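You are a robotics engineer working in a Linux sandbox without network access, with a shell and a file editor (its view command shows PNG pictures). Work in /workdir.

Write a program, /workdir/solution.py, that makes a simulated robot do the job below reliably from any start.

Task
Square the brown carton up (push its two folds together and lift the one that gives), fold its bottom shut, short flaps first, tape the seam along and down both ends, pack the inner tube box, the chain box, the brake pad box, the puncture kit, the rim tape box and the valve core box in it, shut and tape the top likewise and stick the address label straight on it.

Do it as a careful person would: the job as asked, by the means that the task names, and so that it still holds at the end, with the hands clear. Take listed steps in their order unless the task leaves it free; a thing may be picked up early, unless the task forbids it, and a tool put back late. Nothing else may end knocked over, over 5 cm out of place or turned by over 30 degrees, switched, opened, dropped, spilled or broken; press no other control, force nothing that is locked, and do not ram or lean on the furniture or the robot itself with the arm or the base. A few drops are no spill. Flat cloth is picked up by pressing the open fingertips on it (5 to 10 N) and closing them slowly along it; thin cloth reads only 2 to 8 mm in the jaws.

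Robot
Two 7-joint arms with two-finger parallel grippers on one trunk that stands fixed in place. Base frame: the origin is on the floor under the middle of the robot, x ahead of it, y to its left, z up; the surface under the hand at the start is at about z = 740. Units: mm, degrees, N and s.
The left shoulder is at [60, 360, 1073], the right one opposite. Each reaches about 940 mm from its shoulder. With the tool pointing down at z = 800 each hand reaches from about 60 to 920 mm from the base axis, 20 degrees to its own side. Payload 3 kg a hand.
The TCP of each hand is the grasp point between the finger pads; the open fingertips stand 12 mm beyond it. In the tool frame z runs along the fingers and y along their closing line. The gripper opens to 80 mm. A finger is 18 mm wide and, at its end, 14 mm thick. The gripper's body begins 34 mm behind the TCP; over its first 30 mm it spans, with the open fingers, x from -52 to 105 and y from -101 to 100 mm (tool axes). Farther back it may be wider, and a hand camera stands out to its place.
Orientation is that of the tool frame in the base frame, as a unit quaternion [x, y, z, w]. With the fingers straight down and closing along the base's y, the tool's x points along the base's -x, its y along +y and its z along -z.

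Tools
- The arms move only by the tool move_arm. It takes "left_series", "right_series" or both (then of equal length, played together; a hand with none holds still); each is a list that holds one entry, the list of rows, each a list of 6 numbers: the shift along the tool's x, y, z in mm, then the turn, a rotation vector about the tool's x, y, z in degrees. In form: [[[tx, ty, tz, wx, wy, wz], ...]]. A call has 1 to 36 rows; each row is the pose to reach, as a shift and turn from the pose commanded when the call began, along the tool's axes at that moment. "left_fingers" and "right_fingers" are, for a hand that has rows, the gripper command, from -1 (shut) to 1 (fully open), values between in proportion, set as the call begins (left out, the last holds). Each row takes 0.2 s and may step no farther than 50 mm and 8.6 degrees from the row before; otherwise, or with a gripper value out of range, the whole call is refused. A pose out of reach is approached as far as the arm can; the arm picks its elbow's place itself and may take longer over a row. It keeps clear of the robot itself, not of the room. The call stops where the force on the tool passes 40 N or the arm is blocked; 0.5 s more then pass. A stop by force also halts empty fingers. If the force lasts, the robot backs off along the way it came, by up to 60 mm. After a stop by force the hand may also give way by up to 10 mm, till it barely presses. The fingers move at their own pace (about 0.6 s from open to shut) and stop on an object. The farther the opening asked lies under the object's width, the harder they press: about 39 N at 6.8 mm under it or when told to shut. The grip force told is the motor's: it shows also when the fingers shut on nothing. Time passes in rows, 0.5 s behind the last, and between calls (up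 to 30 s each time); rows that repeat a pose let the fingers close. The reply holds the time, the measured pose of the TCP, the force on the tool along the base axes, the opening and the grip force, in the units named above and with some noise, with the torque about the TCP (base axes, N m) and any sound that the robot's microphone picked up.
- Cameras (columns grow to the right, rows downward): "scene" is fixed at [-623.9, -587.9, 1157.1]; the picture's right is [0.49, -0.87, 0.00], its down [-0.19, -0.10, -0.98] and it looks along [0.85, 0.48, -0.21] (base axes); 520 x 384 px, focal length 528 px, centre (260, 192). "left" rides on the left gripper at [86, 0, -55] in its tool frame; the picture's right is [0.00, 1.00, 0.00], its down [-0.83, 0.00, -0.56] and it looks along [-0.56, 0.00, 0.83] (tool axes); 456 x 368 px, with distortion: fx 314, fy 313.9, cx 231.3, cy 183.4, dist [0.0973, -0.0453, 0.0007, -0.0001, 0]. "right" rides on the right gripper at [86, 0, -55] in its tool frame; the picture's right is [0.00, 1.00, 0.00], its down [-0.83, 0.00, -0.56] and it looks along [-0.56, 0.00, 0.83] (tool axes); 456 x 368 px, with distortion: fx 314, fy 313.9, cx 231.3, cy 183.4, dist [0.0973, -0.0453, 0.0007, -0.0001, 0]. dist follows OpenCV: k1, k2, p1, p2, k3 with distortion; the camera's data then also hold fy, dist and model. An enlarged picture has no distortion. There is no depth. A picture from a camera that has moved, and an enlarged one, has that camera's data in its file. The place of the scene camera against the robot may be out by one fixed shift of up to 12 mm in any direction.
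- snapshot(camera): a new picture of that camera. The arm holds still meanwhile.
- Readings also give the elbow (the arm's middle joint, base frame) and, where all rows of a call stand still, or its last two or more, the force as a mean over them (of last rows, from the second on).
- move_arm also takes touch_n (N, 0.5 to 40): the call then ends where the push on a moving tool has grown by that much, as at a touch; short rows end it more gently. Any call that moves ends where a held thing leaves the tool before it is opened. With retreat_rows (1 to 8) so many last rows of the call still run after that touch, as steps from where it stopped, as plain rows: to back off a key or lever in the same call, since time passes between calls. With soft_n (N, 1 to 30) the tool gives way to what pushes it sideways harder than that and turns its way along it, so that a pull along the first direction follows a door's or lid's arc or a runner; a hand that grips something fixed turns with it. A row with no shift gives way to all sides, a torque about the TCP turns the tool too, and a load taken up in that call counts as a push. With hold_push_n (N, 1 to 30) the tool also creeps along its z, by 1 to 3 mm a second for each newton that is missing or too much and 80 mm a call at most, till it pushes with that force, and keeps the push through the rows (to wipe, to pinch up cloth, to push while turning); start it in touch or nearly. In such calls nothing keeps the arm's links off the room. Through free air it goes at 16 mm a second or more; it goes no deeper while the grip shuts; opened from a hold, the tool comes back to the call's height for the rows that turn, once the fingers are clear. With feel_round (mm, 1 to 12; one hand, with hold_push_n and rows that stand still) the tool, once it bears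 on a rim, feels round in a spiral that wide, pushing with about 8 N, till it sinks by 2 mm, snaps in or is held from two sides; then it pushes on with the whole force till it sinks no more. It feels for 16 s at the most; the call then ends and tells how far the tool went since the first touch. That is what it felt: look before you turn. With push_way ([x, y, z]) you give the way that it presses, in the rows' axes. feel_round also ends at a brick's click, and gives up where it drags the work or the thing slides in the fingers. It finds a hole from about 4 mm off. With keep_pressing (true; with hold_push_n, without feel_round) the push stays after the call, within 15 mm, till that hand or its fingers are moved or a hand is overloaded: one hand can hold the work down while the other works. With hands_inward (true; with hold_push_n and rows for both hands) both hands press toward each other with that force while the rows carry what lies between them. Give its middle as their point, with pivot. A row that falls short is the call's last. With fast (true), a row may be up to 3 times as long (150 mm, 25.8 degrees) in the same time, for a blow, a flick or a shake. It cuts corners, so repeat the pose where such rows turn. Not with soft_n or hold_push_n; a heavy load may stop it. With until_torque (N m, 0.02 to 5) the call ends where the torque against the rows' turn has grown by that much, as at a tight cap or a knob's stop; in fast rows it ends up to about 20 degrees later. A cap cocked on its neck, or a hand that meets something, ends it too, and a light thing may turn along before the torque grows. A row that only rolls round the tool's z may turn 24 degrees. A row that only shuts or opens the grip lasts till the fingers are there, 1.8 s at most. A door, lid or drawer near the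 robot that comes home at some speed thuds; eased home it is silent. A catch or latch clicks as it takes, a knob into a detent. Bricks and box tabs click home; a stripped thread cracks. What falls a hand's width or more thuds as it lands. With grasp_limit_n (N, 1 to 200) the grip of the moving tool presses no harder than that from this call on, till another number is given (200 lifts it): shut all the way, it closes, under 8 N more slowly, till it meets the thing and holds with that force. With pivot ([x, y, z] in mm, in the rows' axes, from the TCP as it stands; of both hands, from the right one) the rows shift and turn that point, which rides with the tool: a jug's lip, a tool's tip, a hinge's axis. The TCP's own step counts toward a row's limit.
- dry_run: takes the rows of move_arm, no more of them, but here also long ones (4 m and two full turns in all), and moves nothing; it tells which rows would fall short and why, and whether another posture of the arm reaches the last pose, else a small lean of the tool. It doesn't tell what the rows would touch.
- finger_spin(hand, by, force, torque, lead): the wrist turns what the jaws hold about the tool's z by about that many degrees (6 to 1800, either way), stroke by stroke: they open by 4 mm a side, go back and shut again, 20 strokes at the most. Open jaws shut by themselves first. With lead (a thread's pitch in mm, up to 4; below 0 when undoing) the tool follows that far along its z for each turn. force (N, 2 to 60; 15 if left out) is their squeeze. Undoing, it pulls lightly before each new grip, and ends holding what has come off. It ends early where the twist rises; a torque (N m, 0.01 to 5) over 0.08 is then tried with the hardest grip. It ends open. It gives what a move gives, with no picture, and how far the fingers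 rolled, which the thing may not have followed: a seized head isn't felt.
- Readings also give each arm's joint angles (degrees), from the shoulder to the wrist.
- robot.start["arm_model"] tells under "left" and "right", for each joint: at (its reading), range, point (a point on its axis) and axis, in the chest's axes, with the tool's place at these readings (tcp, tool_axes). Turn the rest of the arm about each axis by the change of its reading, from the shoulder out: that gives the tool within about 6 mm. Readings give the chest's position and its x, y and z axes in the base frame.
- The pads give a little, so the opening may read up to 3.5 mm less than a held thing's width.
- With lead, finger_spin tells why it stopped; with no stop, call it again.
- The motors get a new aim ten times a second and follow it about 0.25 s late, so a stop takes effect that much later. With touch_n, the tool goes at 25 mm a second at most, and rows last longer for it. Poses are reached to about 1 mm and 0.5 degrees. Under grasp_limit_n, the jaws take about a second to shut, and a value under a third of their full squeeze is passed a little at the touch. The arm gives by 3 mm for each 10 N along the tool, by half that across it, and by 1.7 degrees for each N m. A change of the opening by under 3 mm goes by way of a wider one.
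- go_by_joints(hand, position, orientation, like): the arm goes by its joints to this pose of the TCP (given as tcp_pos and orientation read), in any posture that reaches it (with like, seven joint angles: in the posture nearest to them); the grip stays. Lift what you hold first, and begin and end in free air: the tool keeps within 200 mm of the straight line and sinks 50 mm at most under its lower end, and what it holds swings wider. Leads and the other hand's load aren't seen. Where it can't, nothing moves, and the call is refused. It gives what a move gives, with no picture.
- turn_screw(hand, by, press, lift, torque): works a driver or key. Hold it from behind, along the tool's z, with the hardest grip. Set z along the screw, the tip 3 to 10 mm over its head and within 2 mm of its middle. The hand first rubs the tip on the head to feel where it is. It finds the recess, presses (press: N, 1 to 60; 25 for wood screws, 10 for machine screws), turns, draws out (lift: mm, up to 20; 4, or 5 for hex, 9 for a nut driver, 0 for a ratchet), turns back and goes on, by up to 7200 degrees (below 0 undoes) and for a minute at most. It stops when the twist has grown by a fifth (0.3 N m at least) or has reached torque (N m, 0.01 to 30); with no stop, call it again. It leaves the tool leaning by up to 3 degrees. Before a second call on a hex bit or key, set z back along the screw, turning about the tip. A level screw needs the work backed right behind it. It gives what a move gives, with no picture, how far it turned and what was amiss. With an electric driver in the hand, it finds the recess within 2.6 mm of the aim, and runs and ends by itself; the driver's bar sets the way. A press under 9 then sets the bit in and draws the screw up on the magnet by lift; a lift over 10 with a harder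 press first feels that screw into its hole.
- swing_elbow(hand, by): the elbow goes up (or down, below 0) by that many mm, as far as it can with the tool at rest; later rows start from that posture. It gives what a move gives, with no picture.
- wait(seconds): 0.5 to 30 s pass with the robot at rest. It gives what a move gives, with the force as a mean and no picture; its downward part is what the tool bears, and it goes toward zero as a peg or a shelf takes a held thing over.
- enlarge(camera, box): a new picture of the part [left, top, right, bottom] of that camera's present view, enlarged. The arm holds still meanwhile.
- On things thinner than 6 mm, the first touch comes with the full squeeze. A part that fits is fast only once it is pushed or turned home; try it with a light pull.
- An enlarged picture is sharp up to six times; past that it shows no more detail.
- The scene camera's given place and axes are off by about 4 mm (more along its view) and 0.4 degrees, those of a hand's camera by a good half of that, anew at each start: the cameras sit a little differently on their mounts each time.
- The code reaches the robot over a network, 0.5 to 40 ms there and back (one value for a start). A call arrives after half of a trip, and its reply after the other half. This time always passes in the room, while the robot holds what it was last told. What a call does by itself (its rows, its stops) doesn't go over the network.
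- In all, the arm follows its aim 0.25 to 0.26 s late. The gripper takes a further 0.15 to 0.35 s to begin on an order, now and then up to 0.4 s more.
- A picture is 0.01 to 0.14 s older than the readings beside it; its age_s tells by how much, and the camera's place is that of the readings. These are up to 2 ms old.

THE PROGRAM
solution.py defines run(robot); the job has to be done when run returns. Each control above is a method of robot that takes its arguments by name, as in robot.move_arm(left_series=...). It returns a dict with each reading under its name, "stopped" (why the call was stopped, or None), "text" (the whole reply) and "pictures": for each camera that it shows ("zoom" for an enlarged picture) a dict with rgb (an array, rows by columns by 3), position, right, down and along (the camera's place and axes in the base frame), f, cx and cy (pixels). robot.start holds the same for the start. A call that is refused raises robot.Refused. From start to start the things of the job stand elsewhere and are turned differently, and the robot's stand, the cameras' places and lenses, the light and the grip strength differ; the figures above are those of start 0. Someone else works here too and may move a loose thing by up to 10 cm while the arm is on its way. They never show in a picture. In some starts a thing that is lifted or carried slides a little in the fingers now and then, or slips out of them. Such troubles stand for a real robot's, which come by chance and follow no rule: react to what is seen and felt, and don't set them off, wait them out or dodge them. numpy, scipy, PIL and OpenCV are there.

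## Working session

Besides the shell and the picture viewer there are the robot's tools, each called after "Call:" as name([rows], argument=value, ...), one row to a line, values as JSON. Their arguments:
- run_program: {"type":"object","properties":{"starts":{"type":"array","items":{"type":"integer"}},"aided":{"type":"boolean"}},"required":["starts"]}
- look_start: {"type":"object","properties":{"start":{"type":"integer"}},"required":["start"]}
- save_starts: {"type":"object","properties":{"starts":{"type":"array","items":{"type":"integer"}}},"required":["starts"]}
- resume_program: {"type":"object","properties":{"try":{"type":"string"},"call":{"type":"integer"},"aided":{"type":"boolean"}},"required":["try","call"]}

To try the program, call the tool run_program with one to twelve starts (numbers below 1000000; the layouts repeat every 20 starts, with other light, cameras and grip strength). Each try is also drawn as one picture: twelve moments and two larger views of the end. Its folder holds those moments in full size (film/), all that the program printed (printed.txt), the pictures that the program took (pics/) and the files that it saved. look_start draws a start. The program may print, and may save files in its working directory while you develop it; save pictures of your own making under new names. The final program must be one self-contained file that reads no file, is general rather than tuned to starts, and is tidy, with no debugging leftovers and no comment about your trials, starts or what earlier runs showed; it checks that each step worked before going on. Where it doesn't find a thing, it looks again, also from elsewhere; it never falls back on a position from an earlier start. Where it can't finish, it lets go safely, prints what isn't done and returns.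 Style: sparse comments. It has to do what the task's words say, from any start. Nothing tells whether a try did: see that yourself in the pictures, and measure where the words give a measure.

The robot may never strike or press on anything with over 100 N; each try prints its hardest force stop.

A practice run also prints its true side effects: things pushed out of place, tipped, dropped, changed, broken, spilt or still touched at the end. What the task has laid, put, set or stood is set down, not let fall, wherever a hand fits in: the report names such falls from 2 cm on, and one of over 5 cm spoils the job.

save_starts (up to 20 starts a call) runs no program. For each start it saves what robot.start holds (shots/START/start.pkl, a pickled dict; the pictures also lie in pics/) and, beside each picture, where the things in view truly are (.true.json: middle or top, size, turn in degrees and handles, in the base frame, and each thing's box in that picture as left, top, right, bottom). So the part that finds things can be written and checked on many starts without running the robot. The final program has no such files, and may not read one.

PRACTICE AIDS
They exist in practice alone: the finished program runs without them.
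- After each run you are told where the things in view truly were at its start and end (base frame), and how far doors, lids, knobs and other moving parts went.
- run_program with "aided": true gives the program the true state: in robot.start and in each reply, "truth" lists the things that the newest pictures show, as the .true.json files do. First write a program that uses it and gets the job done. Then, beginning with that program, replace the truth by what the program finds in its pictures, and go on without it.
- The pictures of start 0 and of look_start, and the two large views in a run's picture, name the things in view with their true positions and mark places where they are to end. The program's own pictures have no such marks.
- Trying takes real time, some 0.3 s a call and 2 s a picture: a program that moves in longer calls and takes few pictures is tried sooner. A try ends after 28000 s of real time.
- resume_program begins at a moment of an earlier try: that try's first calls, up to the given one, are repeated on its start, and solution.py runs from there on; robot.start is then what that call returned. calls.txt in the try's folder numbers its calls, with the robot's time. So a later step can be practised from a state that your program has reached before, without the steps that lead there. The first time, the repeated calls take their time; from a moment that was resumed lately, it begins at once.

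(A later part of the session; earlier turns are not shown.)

View /workdir/tmp/m.png

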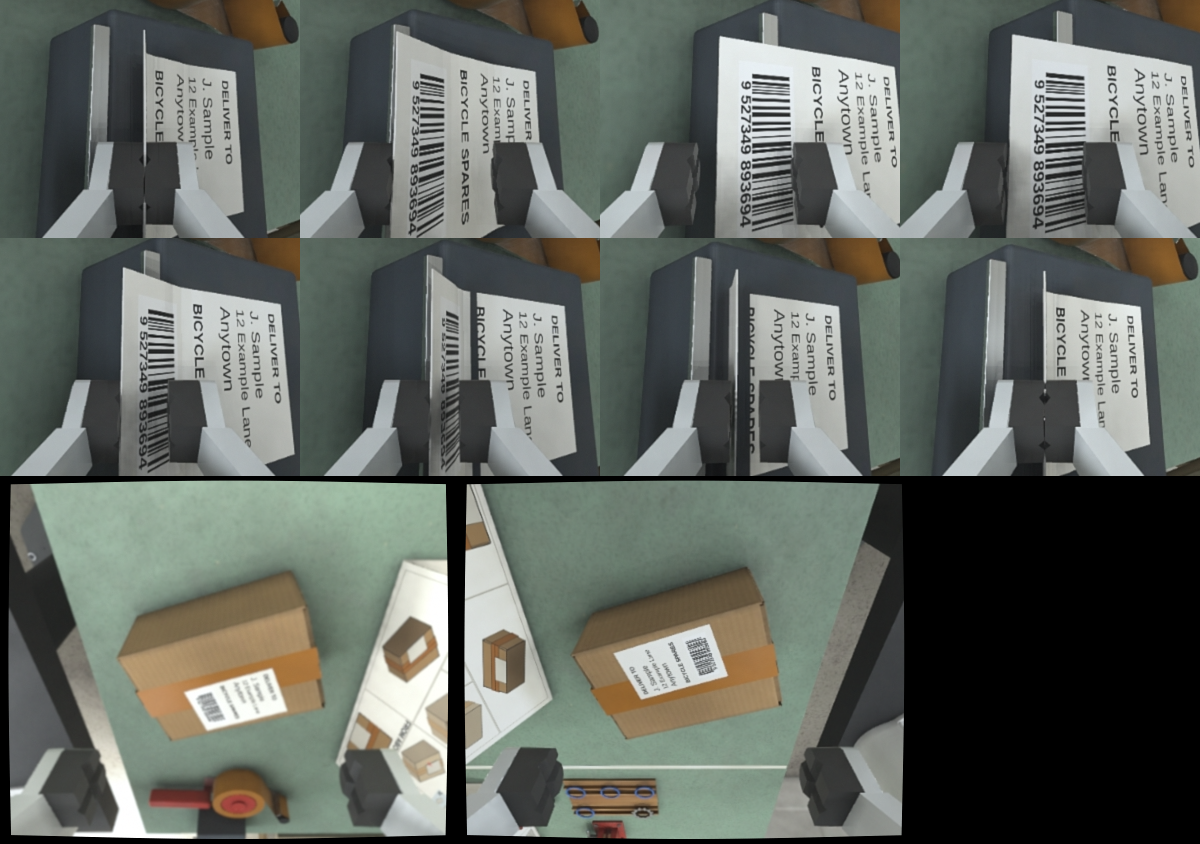

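```bash
cd /workdir; ls; ls src dev; wc -l src/*; cat dev/b.py
```

```text
dev
pics
runs
shots
solution.py
src
start0
tmp
dev:
b.py
base.py
e1.py
h.py
kin.py
l.sh
mk.sh
mock.py
mock_more.py
r.sh
s.sh
sq.py
t.py
vis.py
wrap.py
x1.py
x2.py
x3.py

src:
a_geom.py
b_arm.py
c_vision.py
d_things.py
e_poses.py
f_job.py
z_run.py
   163 src/a_geom.py
   314 src/b_arm.py
   220 src/c_vision.py
   244 src/d_things.py
   216 src/e_poses.py
  1014 src/f_job.py
    12 src/z_run.py
  2183 total
"""b.py [final] [last=N] [v=N] [from=TRY:STEP] [x=file]"""
import sys,glob,base64,pickle
o=dict((a.split('=')+[''])[:2] for a in sys.argv[1:])
src=''.join(open(f).read() for f in sorted(glob.glob('/workdir/src/[a-z]_*.py')))
if 'final' not in o:
    res=''
    if 'from' in o:
        t,i=o['from'].split(':'); d=glob.glob('/workdir/runs/%s*'%t); assert len(d)==1,d
        raw=open('%s/ck%02d.pkl'%(d[0],int(i)),'rb').read(); res=base64.b64encode(raw).decode(); print('try',d[0].split('/')[-1],'call',pickle.loads(raw)['n'])
    src+='\nRESUME=%r\nLAST=%s\nVERBOSE=%s\n'%(res,o.get('last',99),o.get('v',1))+open('/workdir/dev/wrap.py').read()
    if 'x' in o: src+=open(o['x']).read()
open('/workdir/solution.py','w').write(src); compile(src,'s','exec')
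```

```bash
cd /workdir; cat src/f_job.py | sed -n 1,520p
```

```text
# ---------------------------------------------------------------- the job

SURVEY = (((440, 330), (440, -300)), ((680, 330), (680, -300)), ((680, 20), None), ((440, 20), None))
SPLAYED, SHUT = -66, 64
FOOT = wire(block((-113.5, 113.5), (-78.5, 78.5), (10,)), 14)
FLAT_MIDDLE = -75 * Y


def place_of(pose):
    return vec(*pose[0][:2], bearing(pose[1][:, 0]))


def hands_at(carton):
    """The hands that take the +y and the -y side of the flat or lying carton."""
    return HANDS if carton[1][1, 1] > -0.4 else HANDS[::-1]


def askew(carton, hands):
    return abs(wrap(place_of(carton)[2] + 180 * (hands != HANDS)))


def box_solid(p):
    return solid(spot(*p[:3]), (-p[3] / 2, p[3] / 2), (-p[4] / 2, p[4] / 2), (0, p[5]))


def feeder_solid(label):
    return solid(spot(*label), (-57, 85), (-60, 60), (0, 75))


def carton_solids(carton, rim, flaps):
    found = [solid(carton, (-114, 114), (-79, 79), (0, rim))]
    for (kind, side), a in zip(FLAPS, flaps):
        hinge, _, along, face = flap_frame(kind, side, rim, a)
        half = 108 if kind == 'long' else 73
        flap = mul(carton, (hinge, np.column_stack([np.cross(along, face), along, face])))
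        found.append(solid(flap, (-half, half), (0, 76), (0, 4)))
    return found


class Job:
    """What is known about the bench, and the steps. Each step looks before it acts and may be run again."""

    def __init__(self, robot):
        self.bot = Robot(robot)
        self.flat = self.tube = self.carton = self.gun = self.label = self.leaflet = self.edge = None
        self.rim, self.flaps = RIM_BOTTOM_UP, vec(0, 0, 0, 0)
        self.goods, self.contents, self.fallen, self.stowed = {}, {}, set(), set()
        self.gun_home = self.handle = self.missed = self.slant = self.stuck_at = None
        self.troubled = 0  # how often the present step has failed
        self.clamped, self.held = False, {}  # held: by hand, the pose and opening with which its load is put back

    # ---- looking

    def scan(self, offset=(0, 0)):
        views = []
        for targets in SURVEY:
            poses = {hand: camera_pose(vec(*np.add(xy, offset), TABLE), -X, 14 + (xy[0] - 440) / 22, 495)
                     for hand, xy in zip(HANDS, targets) if xy}
            views += self.look_from(poses)
        return views

    def look_from(self, poses):
        self.bot.travel(**poses, gaps=80)
        for hand in poses:
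            self.bot.unwind(hand)
        return [self.bot.look(hand) for hand in poses]

    def seek(self, what, finder, *sources):
        """What the finder makes of the first set of views in which it finds the thing."""
        for source in sources:
            found = finder(source())
            if found is not None:
                return found
        raise Unseen(f'the {what} is not to be seen')

    def look_around(self, pose, height, turn=0, distance=430):
        """Pictures from both hands, one on each side of something of that height."""
        return self.look_from({hand: camera_pose(up(pose, height / 2)[0], side * heading(90 + turn), 36, distance)
                               for hand, side in zip(HANDS, (1, -1))})

    def around(self, pose, height):
        return [functools.partial(self.look_around, pose, height, *case) for case in ((0, 430), (-25, 480), (20, 480))]

    def see_flat(self):
        self.flat = spot(*self.seek('flat carton', lambda views: find_flat(views, self.flat[0][:2]),
                                    *self.around((apply(self.flat, FLAT_MIDDLE), None), 0), self.scan))

    def find_carton(self, views):
        """Looks for the carton, leaving out the roll of tape, which has nearly its colour."""
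        gun = mul(self.bot.pose('right'), inv(GUN_GRIP)) if 'right' in self.held else gun_pose(self.gun)
        for view in views:
            view.valid *= 1 - view.mask([apply(gun, GUN_HEAD)])
        return find_carton(views, self.rim, place_of(self.carton), self.flaps)

    def see_carton(self):
        p = self.seek('carton', self.find_carton, *self.around(self.carton, self.rim + 40))
        self.carton, self.shear, self.flaps = spot(*p[:3]), p[3], p[4:]

    def find_box(self, name, views, near=None):
        """Looks for a box where it could stand, given the other things on the bench."""
        def is_free(p):
            return (p[0] > self.edge - 20 and np.linalg.norm(p[:2] - self.flat[0][:2]) < 620
                    and clearance(vec(*p[:2], TABLE + 10)[None], self.solids(name, carton=True)) > 4)
        return find_box(views, name, is_free, near, name in self.fallen)

    def close_in(self, what, hand, place, finder, grasp, height, gap):
        """Hovers over a loose thing until it is seen twice in one place, and returns that."""
        def hover(dz, opening):
            pose = grasp(place)
            over = up(pose, dz)
            while clearance(hand_points(over, opening), self.solids(what, carton=True)) < 0:
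                over = up(over, 40)
            self.bot.travel(**{hand: over}, gaps=opening, then={hand: [pose]})
            return [self.bot.look(hand)]
        for looks in range(6):
            before, place = place, self.seek(what, lambda views: finder(views, place),
                                             lambda: hover(height, gap), lambda: hover(300, 80), self.scan)
            if looks and np.linalg.norm(place[:2] - before[:2]) < 3 + 3 * looks:
                return place
        raise Failed(f'the {what} is not seen twice in one place')

    def survey(self):
        scans = [functools.cache(functools.partial(self.scan, offset)) for offset in ((0, 0), (-70, 90), (60, -70))]
        self.edge = find_edge(scans[0]())
        self.flat = spot(*self.seek('flat carton', find_flat, *scans))
        self.gun = self.seek('tape gun', find_gun, *scans)
        self.label = self.seek('address label', find_label, *scans)
        self.leaflet = find_leaflet(scans[0](), self.flat[0][:2] + (290, -40))
        self.goods = {}
        for name in sorted(GOODS, key=lambda name: (GOODS[name][1] is None, -GOODS[name][0][0])):
            self.goods[name] = self.seek(name, functools.partial(self.find_box, name), *scans)

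    # ---- planning

    def solids(self, but=None, carton=False):
        """The things that stand on the bench."""
        gun = gun_pose(self.gun)
        found = [box_solid(p) for name, p in self.goods.items() if name != but]
        found.append(feeder_solid(self.label))
        if but != 'tape gun':
            found += [solid(gun, (-295, -163), (19, 41), (-30, 13)),
                      solid(gun, (-70, 14), (-14, 22), (-30, 28)),
                      solid(gun, (-175, -60), (15, 75), (-30, -26)),
                      solid(gun, (-105, -105), (57, 57), (-30, 28), 52.5)]
        if self.leaflet is not None:
            found.append(solid(mul(spot(*self.leaflet), (0 * Z, rot(Y, 36))), (0, 200), (-230, 230), (0, 330)))
        if carton and self.carton is None:
            found.append(solid(self.flat, (-127, 127), (-260, 110), (0, 20)))
        elif carton:
            found += carton_solids(self.carton, self.rim, self.flaps)
        return found

    def best_place(self, places, work, hands=HANDS, more=lambda place: 0):
        """Of (cost, place) pairs, the place at which the hands reach the poses of `work` with the most room."""
        places, solids = sorted(places, key=lambda pair: pair[0])[:400], self.solids()
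        strain = sum(self.bot.arm[hand].postures([mul(place, pose) for _, place in places for pose in poses])[1]
                     .reshape(len(places), -1).max(1) for hand, poses in zip(hands, work))
        points = np.vstack([hand_points(pose, 80) for poses in work for pose in poses])

        def troubles(place):
            yield crowding(apply(place, points), solids)
            yield more(place)
        return choose([(cost + extra, place) for (cost, place), extra in zip(places, strain)], troubles)[1]

    def plan(self, now, yaws, work, more=lambda place: 0):
        """A free place on the bench for the standing carton, near `now`."""
        def cost(place):
            foot = apply(place, FOOT)
            return (0.01 * np.linalg.norm(place[0] - now[0]) + crowding(foot, solids, 28)
                    + max(0, self.edge + 5 - foot[:, 0].min()) / 6)
        solids, xs = self.solids(), np.arange(max(self.edge + 60, 380), 660, 22)
        places = [spot(*p) for p in itertools.product(xs, range(-132, 201, 22), yaws)]
        return self.best_place([(cost(place), place) for place in places], work, more=more)

    def plan_drag(self):
        """The way along which to slide the flat carton so that the fingers get at its folds."""
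        flat, solids, foot = self.flat, self.solids(), underside(0, 0)
        room = min(clearance(apply(flat, foot), solids), 10)

        def way(goal):
            return [between(flat, goal, k, FLAT_MIDDLE) for k in np.linspace(0, 1, 6)]

        def troubles(goal):
            yield max(0, self.edge + 30 - apply(goal, block((0,), (-260, 110), (0,)))[:, 0].min()) / 3
            yield from (max(0, room - clearance(apply(place, foot), solids)) ** 2 for place in way(goal)[::-1])
            yield self.plan_touch(goal)[0] + askew(goal, hands_at(flat)) / 12
        moves = itertools.product(range(-60, 61, 20), range(-48, 49, 12), range(-18, 19, 6))
        return way(choose([(4 * any((dx, dy, turn)) + np.hypot(dx, dy) / 25 + abs(turn) / 15,
                            touch(apply(flat, FLAT_MIDDLE) + (dx, dy, 0), rot(Z, turn) @ flat[1], FLAT_MIDDLE))
                           for dx, dy, turn in moves], troubles)[1])

    def plan_tube(self, touches):
        """Where the carton is to lie once it is squared."""
        flat, solids, foot = self.flat, self.solids(), underside(90, 0)
        hands = hands_at(flat)

        def cost(place):
            return (np.linalg.norm(place[0] - apply(flat, -80 * Y)) / 60 + angle(place[1].T @ flat[1]) / 40
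                    + askew(place, hands) / 12 + crowding(apply(place, foot), solids)
                    + max(0, self.edge + 70 - place[0][0]) / 3)

        def swept(a, tip):
            fingers = [hand_points(on_fold(side, *touches, a, tip, 0), 50 - 30 * side) for side in (1, -1)]
            return np.vstack([underside(a, tip), *fingers])

        def on_the_way(place):
            return max(crowding(apply(sliding(flat, place, a), points), solids, 8) for a, points in passing)
        passing = [(a, swept(a, tip)) for a, tip, _ in opening_steps()[10::3]]
        moves = itertools.product(range(-150, 151, 25), range(-175, -24, 25), range(-63, 64, 9))
        places = [mul(flat, spot(*move, 0)) for move in moves]
        work = joined(both(on_fold, (*touches, *LOWERING[0]), (*touches, *LOWERING[-1])),
                      both(on_tube, (-18, (-30, -30))))
        return self.best_place([(cost(place), place) for place in places], work, hands, on_the_way)

    def plan_touch(self, flat):
        """The cost of, and the place and twist for, the fingers at the folds of the flat carton."""
        solids = self.solids()

        def crowded(touches):
            for side, gap, weight in ((-1, 80, 0.5), (1, 40, 0.25)):
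                yield crowding(hand_points(mul(flat, on_fold(side, *touches, 2, 0, -6)), gap), solids, 10) * weight
        options = itertools.product((-40, -25, -10, 15, 40), (-50, -25, 0, 25, 50))
        return choose([(abs(x + 10) / 30 + abs(twist) / 15, (x, twist)) for x, twist in options], crowded)

    def station(self):
        """The place at which the long flaps are folded and the seam is taped."""
        rim = self.rim
        rolling = [taping(rim, *case) for case in ((150, 30, 0), (140, -52, 0), (-127, -60, 56), (-160, 83, 20))]
        work = joined(both(on_end, (-20, rim - 27, 15)), both(on_long, (rim, min(self.flaps[2:]), 0, 30), (rim, 90)),
                      [[on_seam(rim, 0), beside_seam(rim, 0)], [gun_ready(rim), *rolling]])
        hand = np.vstack([hand_points(self.gun_grasp((*self.gun[:3], pitch, 0)), 55) for pitch in (0, 25, 50)])
        gun = apply(taping(rim, 145, -52, 0), GUN_POINTS)
        solids = self.solids()

        def more(place):
            return (crowding(hand, [solid(place, (-114, 114), (-79, 79), (0, rim + 60))], 20)
                    + crowding(apply(place, gun), solids) + abs(bearing(place[1][:, 0]) - 36) / 8)
        return self.plan(self.carton, range(18, 55, 6), work, more)

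    # ---- taking and leaving things

    def squeeze(self):
        """The force with which the hands press toward each other."""
        bot = self.bot
        return (bot.force('left') - bot.force('right')) @ unit(bot.aim['left'][0] - bot.aim['right'][0]) / 2

    def clamp(self, carton, grip, later, hands=HANDS, gap=80, lift=0):
        """Takes the carton between both hands with grip(side, press), and returns their poses in its frame."""
        def at(press, dz=0):
            return dict(zip(hands, carried(both(grip, (press,)), up(carton, dz))))
        self.bot.travel(**{hand: poses[0] for hand, poses in at(-18).items()}, gaps=gap,
                        then=dict(zip(hands, carried(both(grip, (2,)), carton, *later))))
        press, dz = 2, 0
        while press < 16:
            self.bot.move(**at(press, dz), step=8, hold=2)
            self.clamped = self.squeeze() > 4
            if self.squeeze() < 11:
                press += (13.5 - self.squeeze()) / 3.2
            elif dz < lift:
                dz = lift
            else:
                return both(grip, (press,))
        raise Failed('the hands do not get hold of the carton')

    def bear(self, *ways, **options):
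        """Moves the hands that hold the carton."""
        self.bot.move(*ways, **options)
        if self.squeeze() < 2.5:
            self.clamped = False
            raise Failed('the carton has slipped out of the hands')

    def set_down(self, place, held, clear):
        self.bot.move(*carried(held, up(place, 7)), step=20)
        self.bot.move(*carried(held, place), step=3, hold=1)
        self.clamped = False
        self.bot.move(*carried(clear, place), step=7)

    def drag(self, way):
        """Slides the flat carton with the fingertips pressed on it."""
        bot, hands = self.bot, hands_at(self.flat)

        def on(presses, *places):
            return {hand: [mul(place, on_flat(side, press)) for place in places]
                    for hand, side, press in zip(hands, (1, -1), presses)}
        presses = np.zeros(2)
        bot.travel(**{hand: poses[0] for hand, poses in on(presses - 25, self.flat).items()},
                   gaps=80, then=on(presses, *way))
        for _ in range(3):
            bot.move(**on(presses, self.flat), step=6, hold=2)
            presses += [(6 - bot.force(hand)[2]) / 3.3 for hand in hands]
        bot.move(**on(presses, *way), step=10, turn=3, hold=1)
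        self.flat = way[-1]
        bot.move(**on(presses - 30, self.flat), step=15)

    def slide(self, hand, begin, end, gap):
        """Slides a thing over the bench with the fingertips pressed on it."""
        bot = self.bot
        bot.travel(**{hand: up(begin, 25)}, gaps=gap, then={hand: [begin, end]})
        bot.move(**{hand: up(begin, -10)}, step=2, touch_n=2.5)
        for pose, hold in ((begin, 8), (end, 2)):
            bot.move(**{hand: at_height(pose, bot.aim[hand][0][2])}, step=4, turn=2, hold=hold, hold_push_n=8)
            bot.settle(hand)
        bot.move(**{hand: up(end, 45)}, step=15)

    def carry(self, goal):
        def grip(side, press):
            return on_end(side, press, self.rim - 27, 15)
        way = [between(self.carton, goal, k) for k in np.linspace(0, 1, 8)]
        lift = 7 if clearance(np.vstack([apply(place, FOOT) for place in way]), self.solids()) > 8 else 68
        held = self.clamp(self.carton, grip, [up(way[4], lift), goal])
        self.bear(*carried(held, *(up(place, lift) for place in way)), step=14, turn=4)
        self.carton = goal
        self.set_down(goal, held, both(grip, (-20,)))

    def sweep(self, pose, cases, **options):
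        self.bot.move(*carried(both(pose, *cases), self.carton), **options)

    def start_at(self, pose, first, last, gap):
        begins, ends = zip(*carried(both(pose, first, last), self.carton))
        self.bot.travel(*begins, gaps=gap, then={hand: [end] for hand, end in zip(HANDS, ends)})

    def reach(self, what, hand, grasp, opening, leeway=6):
        bot = self.bot
        bot.travel(**{hand: up(grasp, 45)}, gaps=opening)
        bot.move(**{hand: grasp}, step=8, touch_n=9)
        if bot.pose(hand)[0][2] > grasp[0][2] + leeway:
            raise Failed(f'the fingers do not get round the {what}')

    def grip(self, what, hand, width, opening):
        with contextlib.suppress(Failed):
            self.bot.move(gaps={hand: 0}, hold=5)
        if self.bot.reply['stopped'] or abs(self.bot.gap(hand) - width) > 4.5:
            self.bot.move(gaps={hand: opening}, hold=3)
            raise Failed(f'the {what} is not in the hand')

    def put(self, hand, pose, opening, leeway=np.inf, touch_n=3.5):
        """Lowers what the hand holds until it touches, and leaves it there."""
        bot = self.bot
        bot.travel(**{hand: up(pose, 50)}, then={hand: [pose]} if hand == 'left' else None)
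        bot.move(**{hand: up(pose, -10)}, step=4, touch_n=touch_n)
        if bot.pose(hand)[0][2] - pose[0][2] > leeway:
            raise Failed('something is in the way')
        bot.move(gaps={hand: opening}, hold=3)
        del self.held[hand]
        bot.move(**{hand: up(bot.aim[hand], 110)}, step=30)

    def let_go(self):
        """Sets down what the hands hold and draws them back from the work."""
        bot = self.bot
        for hand in HANDS:
            bot.settle(hand)
        if self.clamped:
            self.clamped = False
            bot.move(*(up(bot.aim[hand], -200) for hand in HANDS), step=5, touch_n=6)
            apart = 22 * unit(bot.aim['left'][0] - bot.aim['right'][0])
            bot.move(shift(bot.aim['left'], apart), shift(bot.aim['right'], -apart), step=8)
        back = [shift(pose, -20 * pose[1][:, 2] * (hand not in self.held)) for hand, pose in bot.aim.items()]
        levels = bot.above + 40, bot.above + (200 if 'right' in self.held else 40)
        for hand, pose, z in zip(HANDS[::-1], back[::-1], levels[::-1]):
            with contextlib.suppress(Short):
                bot.move(**{hand: [pose, at_height(pose, max(pose[0][2], z))]}, step=20)
        if 'left' in self.held:
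            self.put('left', *self.held['left'])
        if 'right' in self.held:
            self.put_gun_back()

    # ---- the steps

    def plan_clamp(self, tube):
        """The cost and the rolls of the two hands for taking the lying carton by its ends."""
        solids, plans = self.solids(), []
        for hand, side in zip(hands_at(tube), (1, -1)):
            def troubles(roll):
                pose = mul(tube, on_tube(side, -18, (roll, roll)))
                yield crowding(hand_points(pose, 72), solids)
                yield self.bot.arm[hand].strain([pose])[0]
            plans.append(choose([(abs(roll + 35) / 6, roll) for roll in (-35, -25, -15, -45)], troubles))
        costs, rolls = zip(*plans)
        return sum(costs), rolls

    def square(self):
        """Pushes the two folds together, lifts the one that gives, and presses past square so that it stays."""
        if self.tube is not None:
            p = find_tube(self.look_around(self.tube, 157), place_of(self.tube))
            if p is not None and abs(p[3]) < 35:
                self.tube, self.shear = spot(*p[:3]), p[3]
                return
            self.tube = None
        self.see_flat()
        way = self.plan_drag()
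        if not is_near(way[-1], self.flat, 5, 3):
            self.drag(way)
            self.see_flat()
        bot, flat, hands = self.bot, self.flat, hands_at(self.flat)
        touches = self.plan_touch(flat)[1]
        tube = self.plan_tube(touches)

        def folds(*cases, slid=0):
            return {hand: [mul(sliding(flat, tube, case[0] + 90 * slid), on_fold(side, *touches, *case))
                           for case in cases] for hand, side in zip(hands, (1, -1))}
        opening, lowering = folds(*opening_steps()[::3]), folds(*LOWERING, slid=1)
        # Coming from over the carton, the fingers can't land on something that lies beside a fold.
        bot.travel(**{hand: poses[0] for hand, poses in folds((2, 0, 12, 60)).items()}, gaps=dict(zip(hands, (40, 80))),
                   then={hand: opening[hand] + lowering[hand] for hand in hands})
        seen, share = fit([(v, v.card, flat_model) for v in map(bot.look, HANDS)], place_of(flat), (15, 15, 10))
        moved = np.abs(apply(inv(flat), spot(*seen)[0])[:2])
        if self.troubled < 2 and (share < 0.3 or (moved > (25, 12)).any()):
            raise Failed('the flat carton has been moved')
        bot.move(**folds((2, 0, 12, 14), (2, 0, -7, 14), (2, 0, -7, 8)), step=12)
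        bot.move(**folds((2, 0, -7)), step=4, hold=1)
        bot.move(**folds((2, 0, 7)), step=2, hold=2)
        squeeze = min(side * bot.force(hand) @ flat[1][:, 1] for hand, side in zip(hands, (1, -1)))
        if squeeze < 4:
            raise Failed('the fingers do not bear on the two folds')
        # Squeezed too lightly, the carton rises like a plate instead of opening.
        press = 7 + max(0, 22 - squeeze) / 3.2
        bot.move(**folds((2, 0, press)), step=2, hold=2)
        self.tube, bot.above = tube, TABLE + 190
        bot.move(**folds(*opening_steps(press)), step=10, hold=2)
        bot.move(**lowering, step=10, hold=2)
        plus, minus = folds((92, 5, -10), (92, 5, -12, 8), (92, 5, -70, 50), slid=1).values()
        bot.move(**dict(zip(hands, (plus[0], minus[1]))), step=4)
        bot.move(**dict(zip(hands, (up(plus[0], 100), minus[2]))))
        self.see_tube()
        if abs(self.shear) > 35:
            raise Failed('the carton does not stay open')

    def see_tube(self):
        p = self.seek('squared carton', lambda views: find_tube(views, place_of(self.tube)),
                      *self.around(self.tube, 157))
        self.tube, self.shear = spot(*p[:3]), p[3]

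    def tube_at(self, height, aside=0):
        return mul(self.tube, ((height * sin(self.shear) + aside) * Y, np.eye(3)))

    def make_room(self):
        """Pushes the lying carton aside where a hand could not get at its end."""
        foot = wire(block((-125, 125), (-114, 114), (10,)), 20)

        def troubles(aside):
            yield crowding(apply(self.tube_at(0, aside), foot), self.solids(), 5)
            yield self.plan_clamp(self.tube_at(TUBE_GRIP, aside))[0]
        aside = choose([(8 * (aside != 0) + abs(aside) / 15, aside) for aside in range(-80, 81, 20)], troubles)[1]
        if aside:
            side = -np.sign(aside)
            hand = hands_at(self.tube)[int(side < 0)]
            push = [mul(self.tube_at(130), touch(vec(0, side * (113.5 - press), 130), lean(side * Y, 22), (-9, 0, 12)))
                    for press in (-25, abs(aside), abs(aside) - 25)]
            self.bot.travel(**{hand: push[0]}, gaps=72, then={hand: push})
            self.bot.move(**{hand: push}, step=8)
            self.tube = self.tube_at(0, aside)
            self.see_tube()

    def stand_up(self):
        """Stands the tube on its top flaps."""
        if self.carton is not None:
            return
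        self.make_room()
        tube = self.tube_at(TUBE_GRIP)
        hands, rolls = hands_at(tube), self.plan_clamp(tube)[1]
        order = 1 if hands == HANDS else -1
        standing = mul((0 * Z, rot(Z, 90 - 90 * order)), TUBE_STANDING)
        work = joined(carried(both(on_tube, (-15, rolls)), standing)[::order],
                      both(on_short, (self.rim, 0), (self.rim, 170)),
                      both(on_end, (-20, self.rim - 27, 15)))
        goal = self.plan(tube, range(72, 97, 8), work)
        grip = TUBE_GRIP * Z, np.eye(3)
        ends = mul(tube, grip), mul(mul(goal, standing), grip)
        way = [mul(at_height(between(*ends, k), TABLE + 215), inv(grip)) for k in np.linspace(0, 1, 13)]
        later = [*way[::4], mul(goal, standing)]
        held = self.clamp(tube, functools.partial(on_tube, rolls=rolls), later, hands, 72, 20)[::order]
        self.bot.above = TABLE + 280
        self.bear(*carried(held, *way), step=25, turn=5)
        self.carton = goal
        self.set_down(mul(goal, standing), held, both(on_tube, (-20, rolls))[::order])
        self.see_carton()

    def fold_shorts(self):
        """Bends both short flaps in so far that they stay down."""
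        rim, end = self.rim, 170 if self.rim == RIM_BOTTOM_UP else 135
        begin = round(min(self.flaps[:2])) if min(self.flaps[:2]) < -15 else 0
        self.start_at(on_short, (rim, begin, 0, 20), (rim, end), 80)
        self.sweep(on_short, [(rim, a) for a in (*range(begin, 0, 8), *range(5, end, 10), end)], step=10, hold=2)
        self.sweep(on_short, [(rim, a) for a in range(end, 69, -15)], step=20)
        self.flaps[:2] = 90 if rim == RIM_BOTTOM_UP else 70
        self.see_carton()
        if min(self.flaps[:2]) < 50 - 6 * self.troubled:
            raise Failed('the short flaps do not stay down')

    def to_station(self):
        goal = self.station()
        if not is_near(goal, self.carton, 20, 5):
            self.carry(goal)
            self.see_carton()

    def fold_longs(self):
        """Folds both long flaps over the short ones; they spring back about half way."""
        bot, rim, carton = self.bot, self.rim, self.carton
        begin = [round(a) if a < -15 else 0 for a in self.flaps[2:]]

        def arc(side, a):
            return [mul(carton, on_long(side, rim, b)) for b in (*range(a, 0, 8), *range(0, 91, 10))]
        if self.flaps[2] > -35 or self.flaps[3] > 15:
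            self.start_at(on_long, (rim, min(begin), 0, 20), (rim, 90), 60)
            bot.move(arc(1, min(begin)), arc(-1, min(begin)), step=10, hold=2)
        else:
            # The goods keep the short flaps from being bent far in, so one hand holds them down at first.
            bot.travel(mul(carton, on_shorts(40)), mul(carton, on_long(-1, rim, begin[1], 0, 30)),
                       gaps={'left': 80, 'right': 60},
                       then={'left': arc(1, begin[0])[::4], 'right': arc(-1, begin[0])[::4]})
            bot.move(left=mul(carton, on_shorts(-4)), step=12, hold=1)
            bot.move(right=arc(-1, begin[1]) + [mul(carton, on_long(-1, rim, 90, -3.5))], step=10, hold=2)
            beside = mul(carton, on_long(1, rim, begin[0], 0, 30))
            bot.move(left=[mul(carton, on_shorts(90)), up(beside, 100), beside], gaps=60)
            bot.move(left=arc(1, begin[0]), step=10, hold=2)
        # A crease that was bent outward before needs longer to set.
        self.sweep(on_long, [(rim, 90, -3.5)], hold=2 if rim == RIM_BOTTOM_UP else 30)
        self.sweep(on_long, [(rim, 70), (rim, 50), (rim, 30), (rim, 30, 20)], step=15)
```

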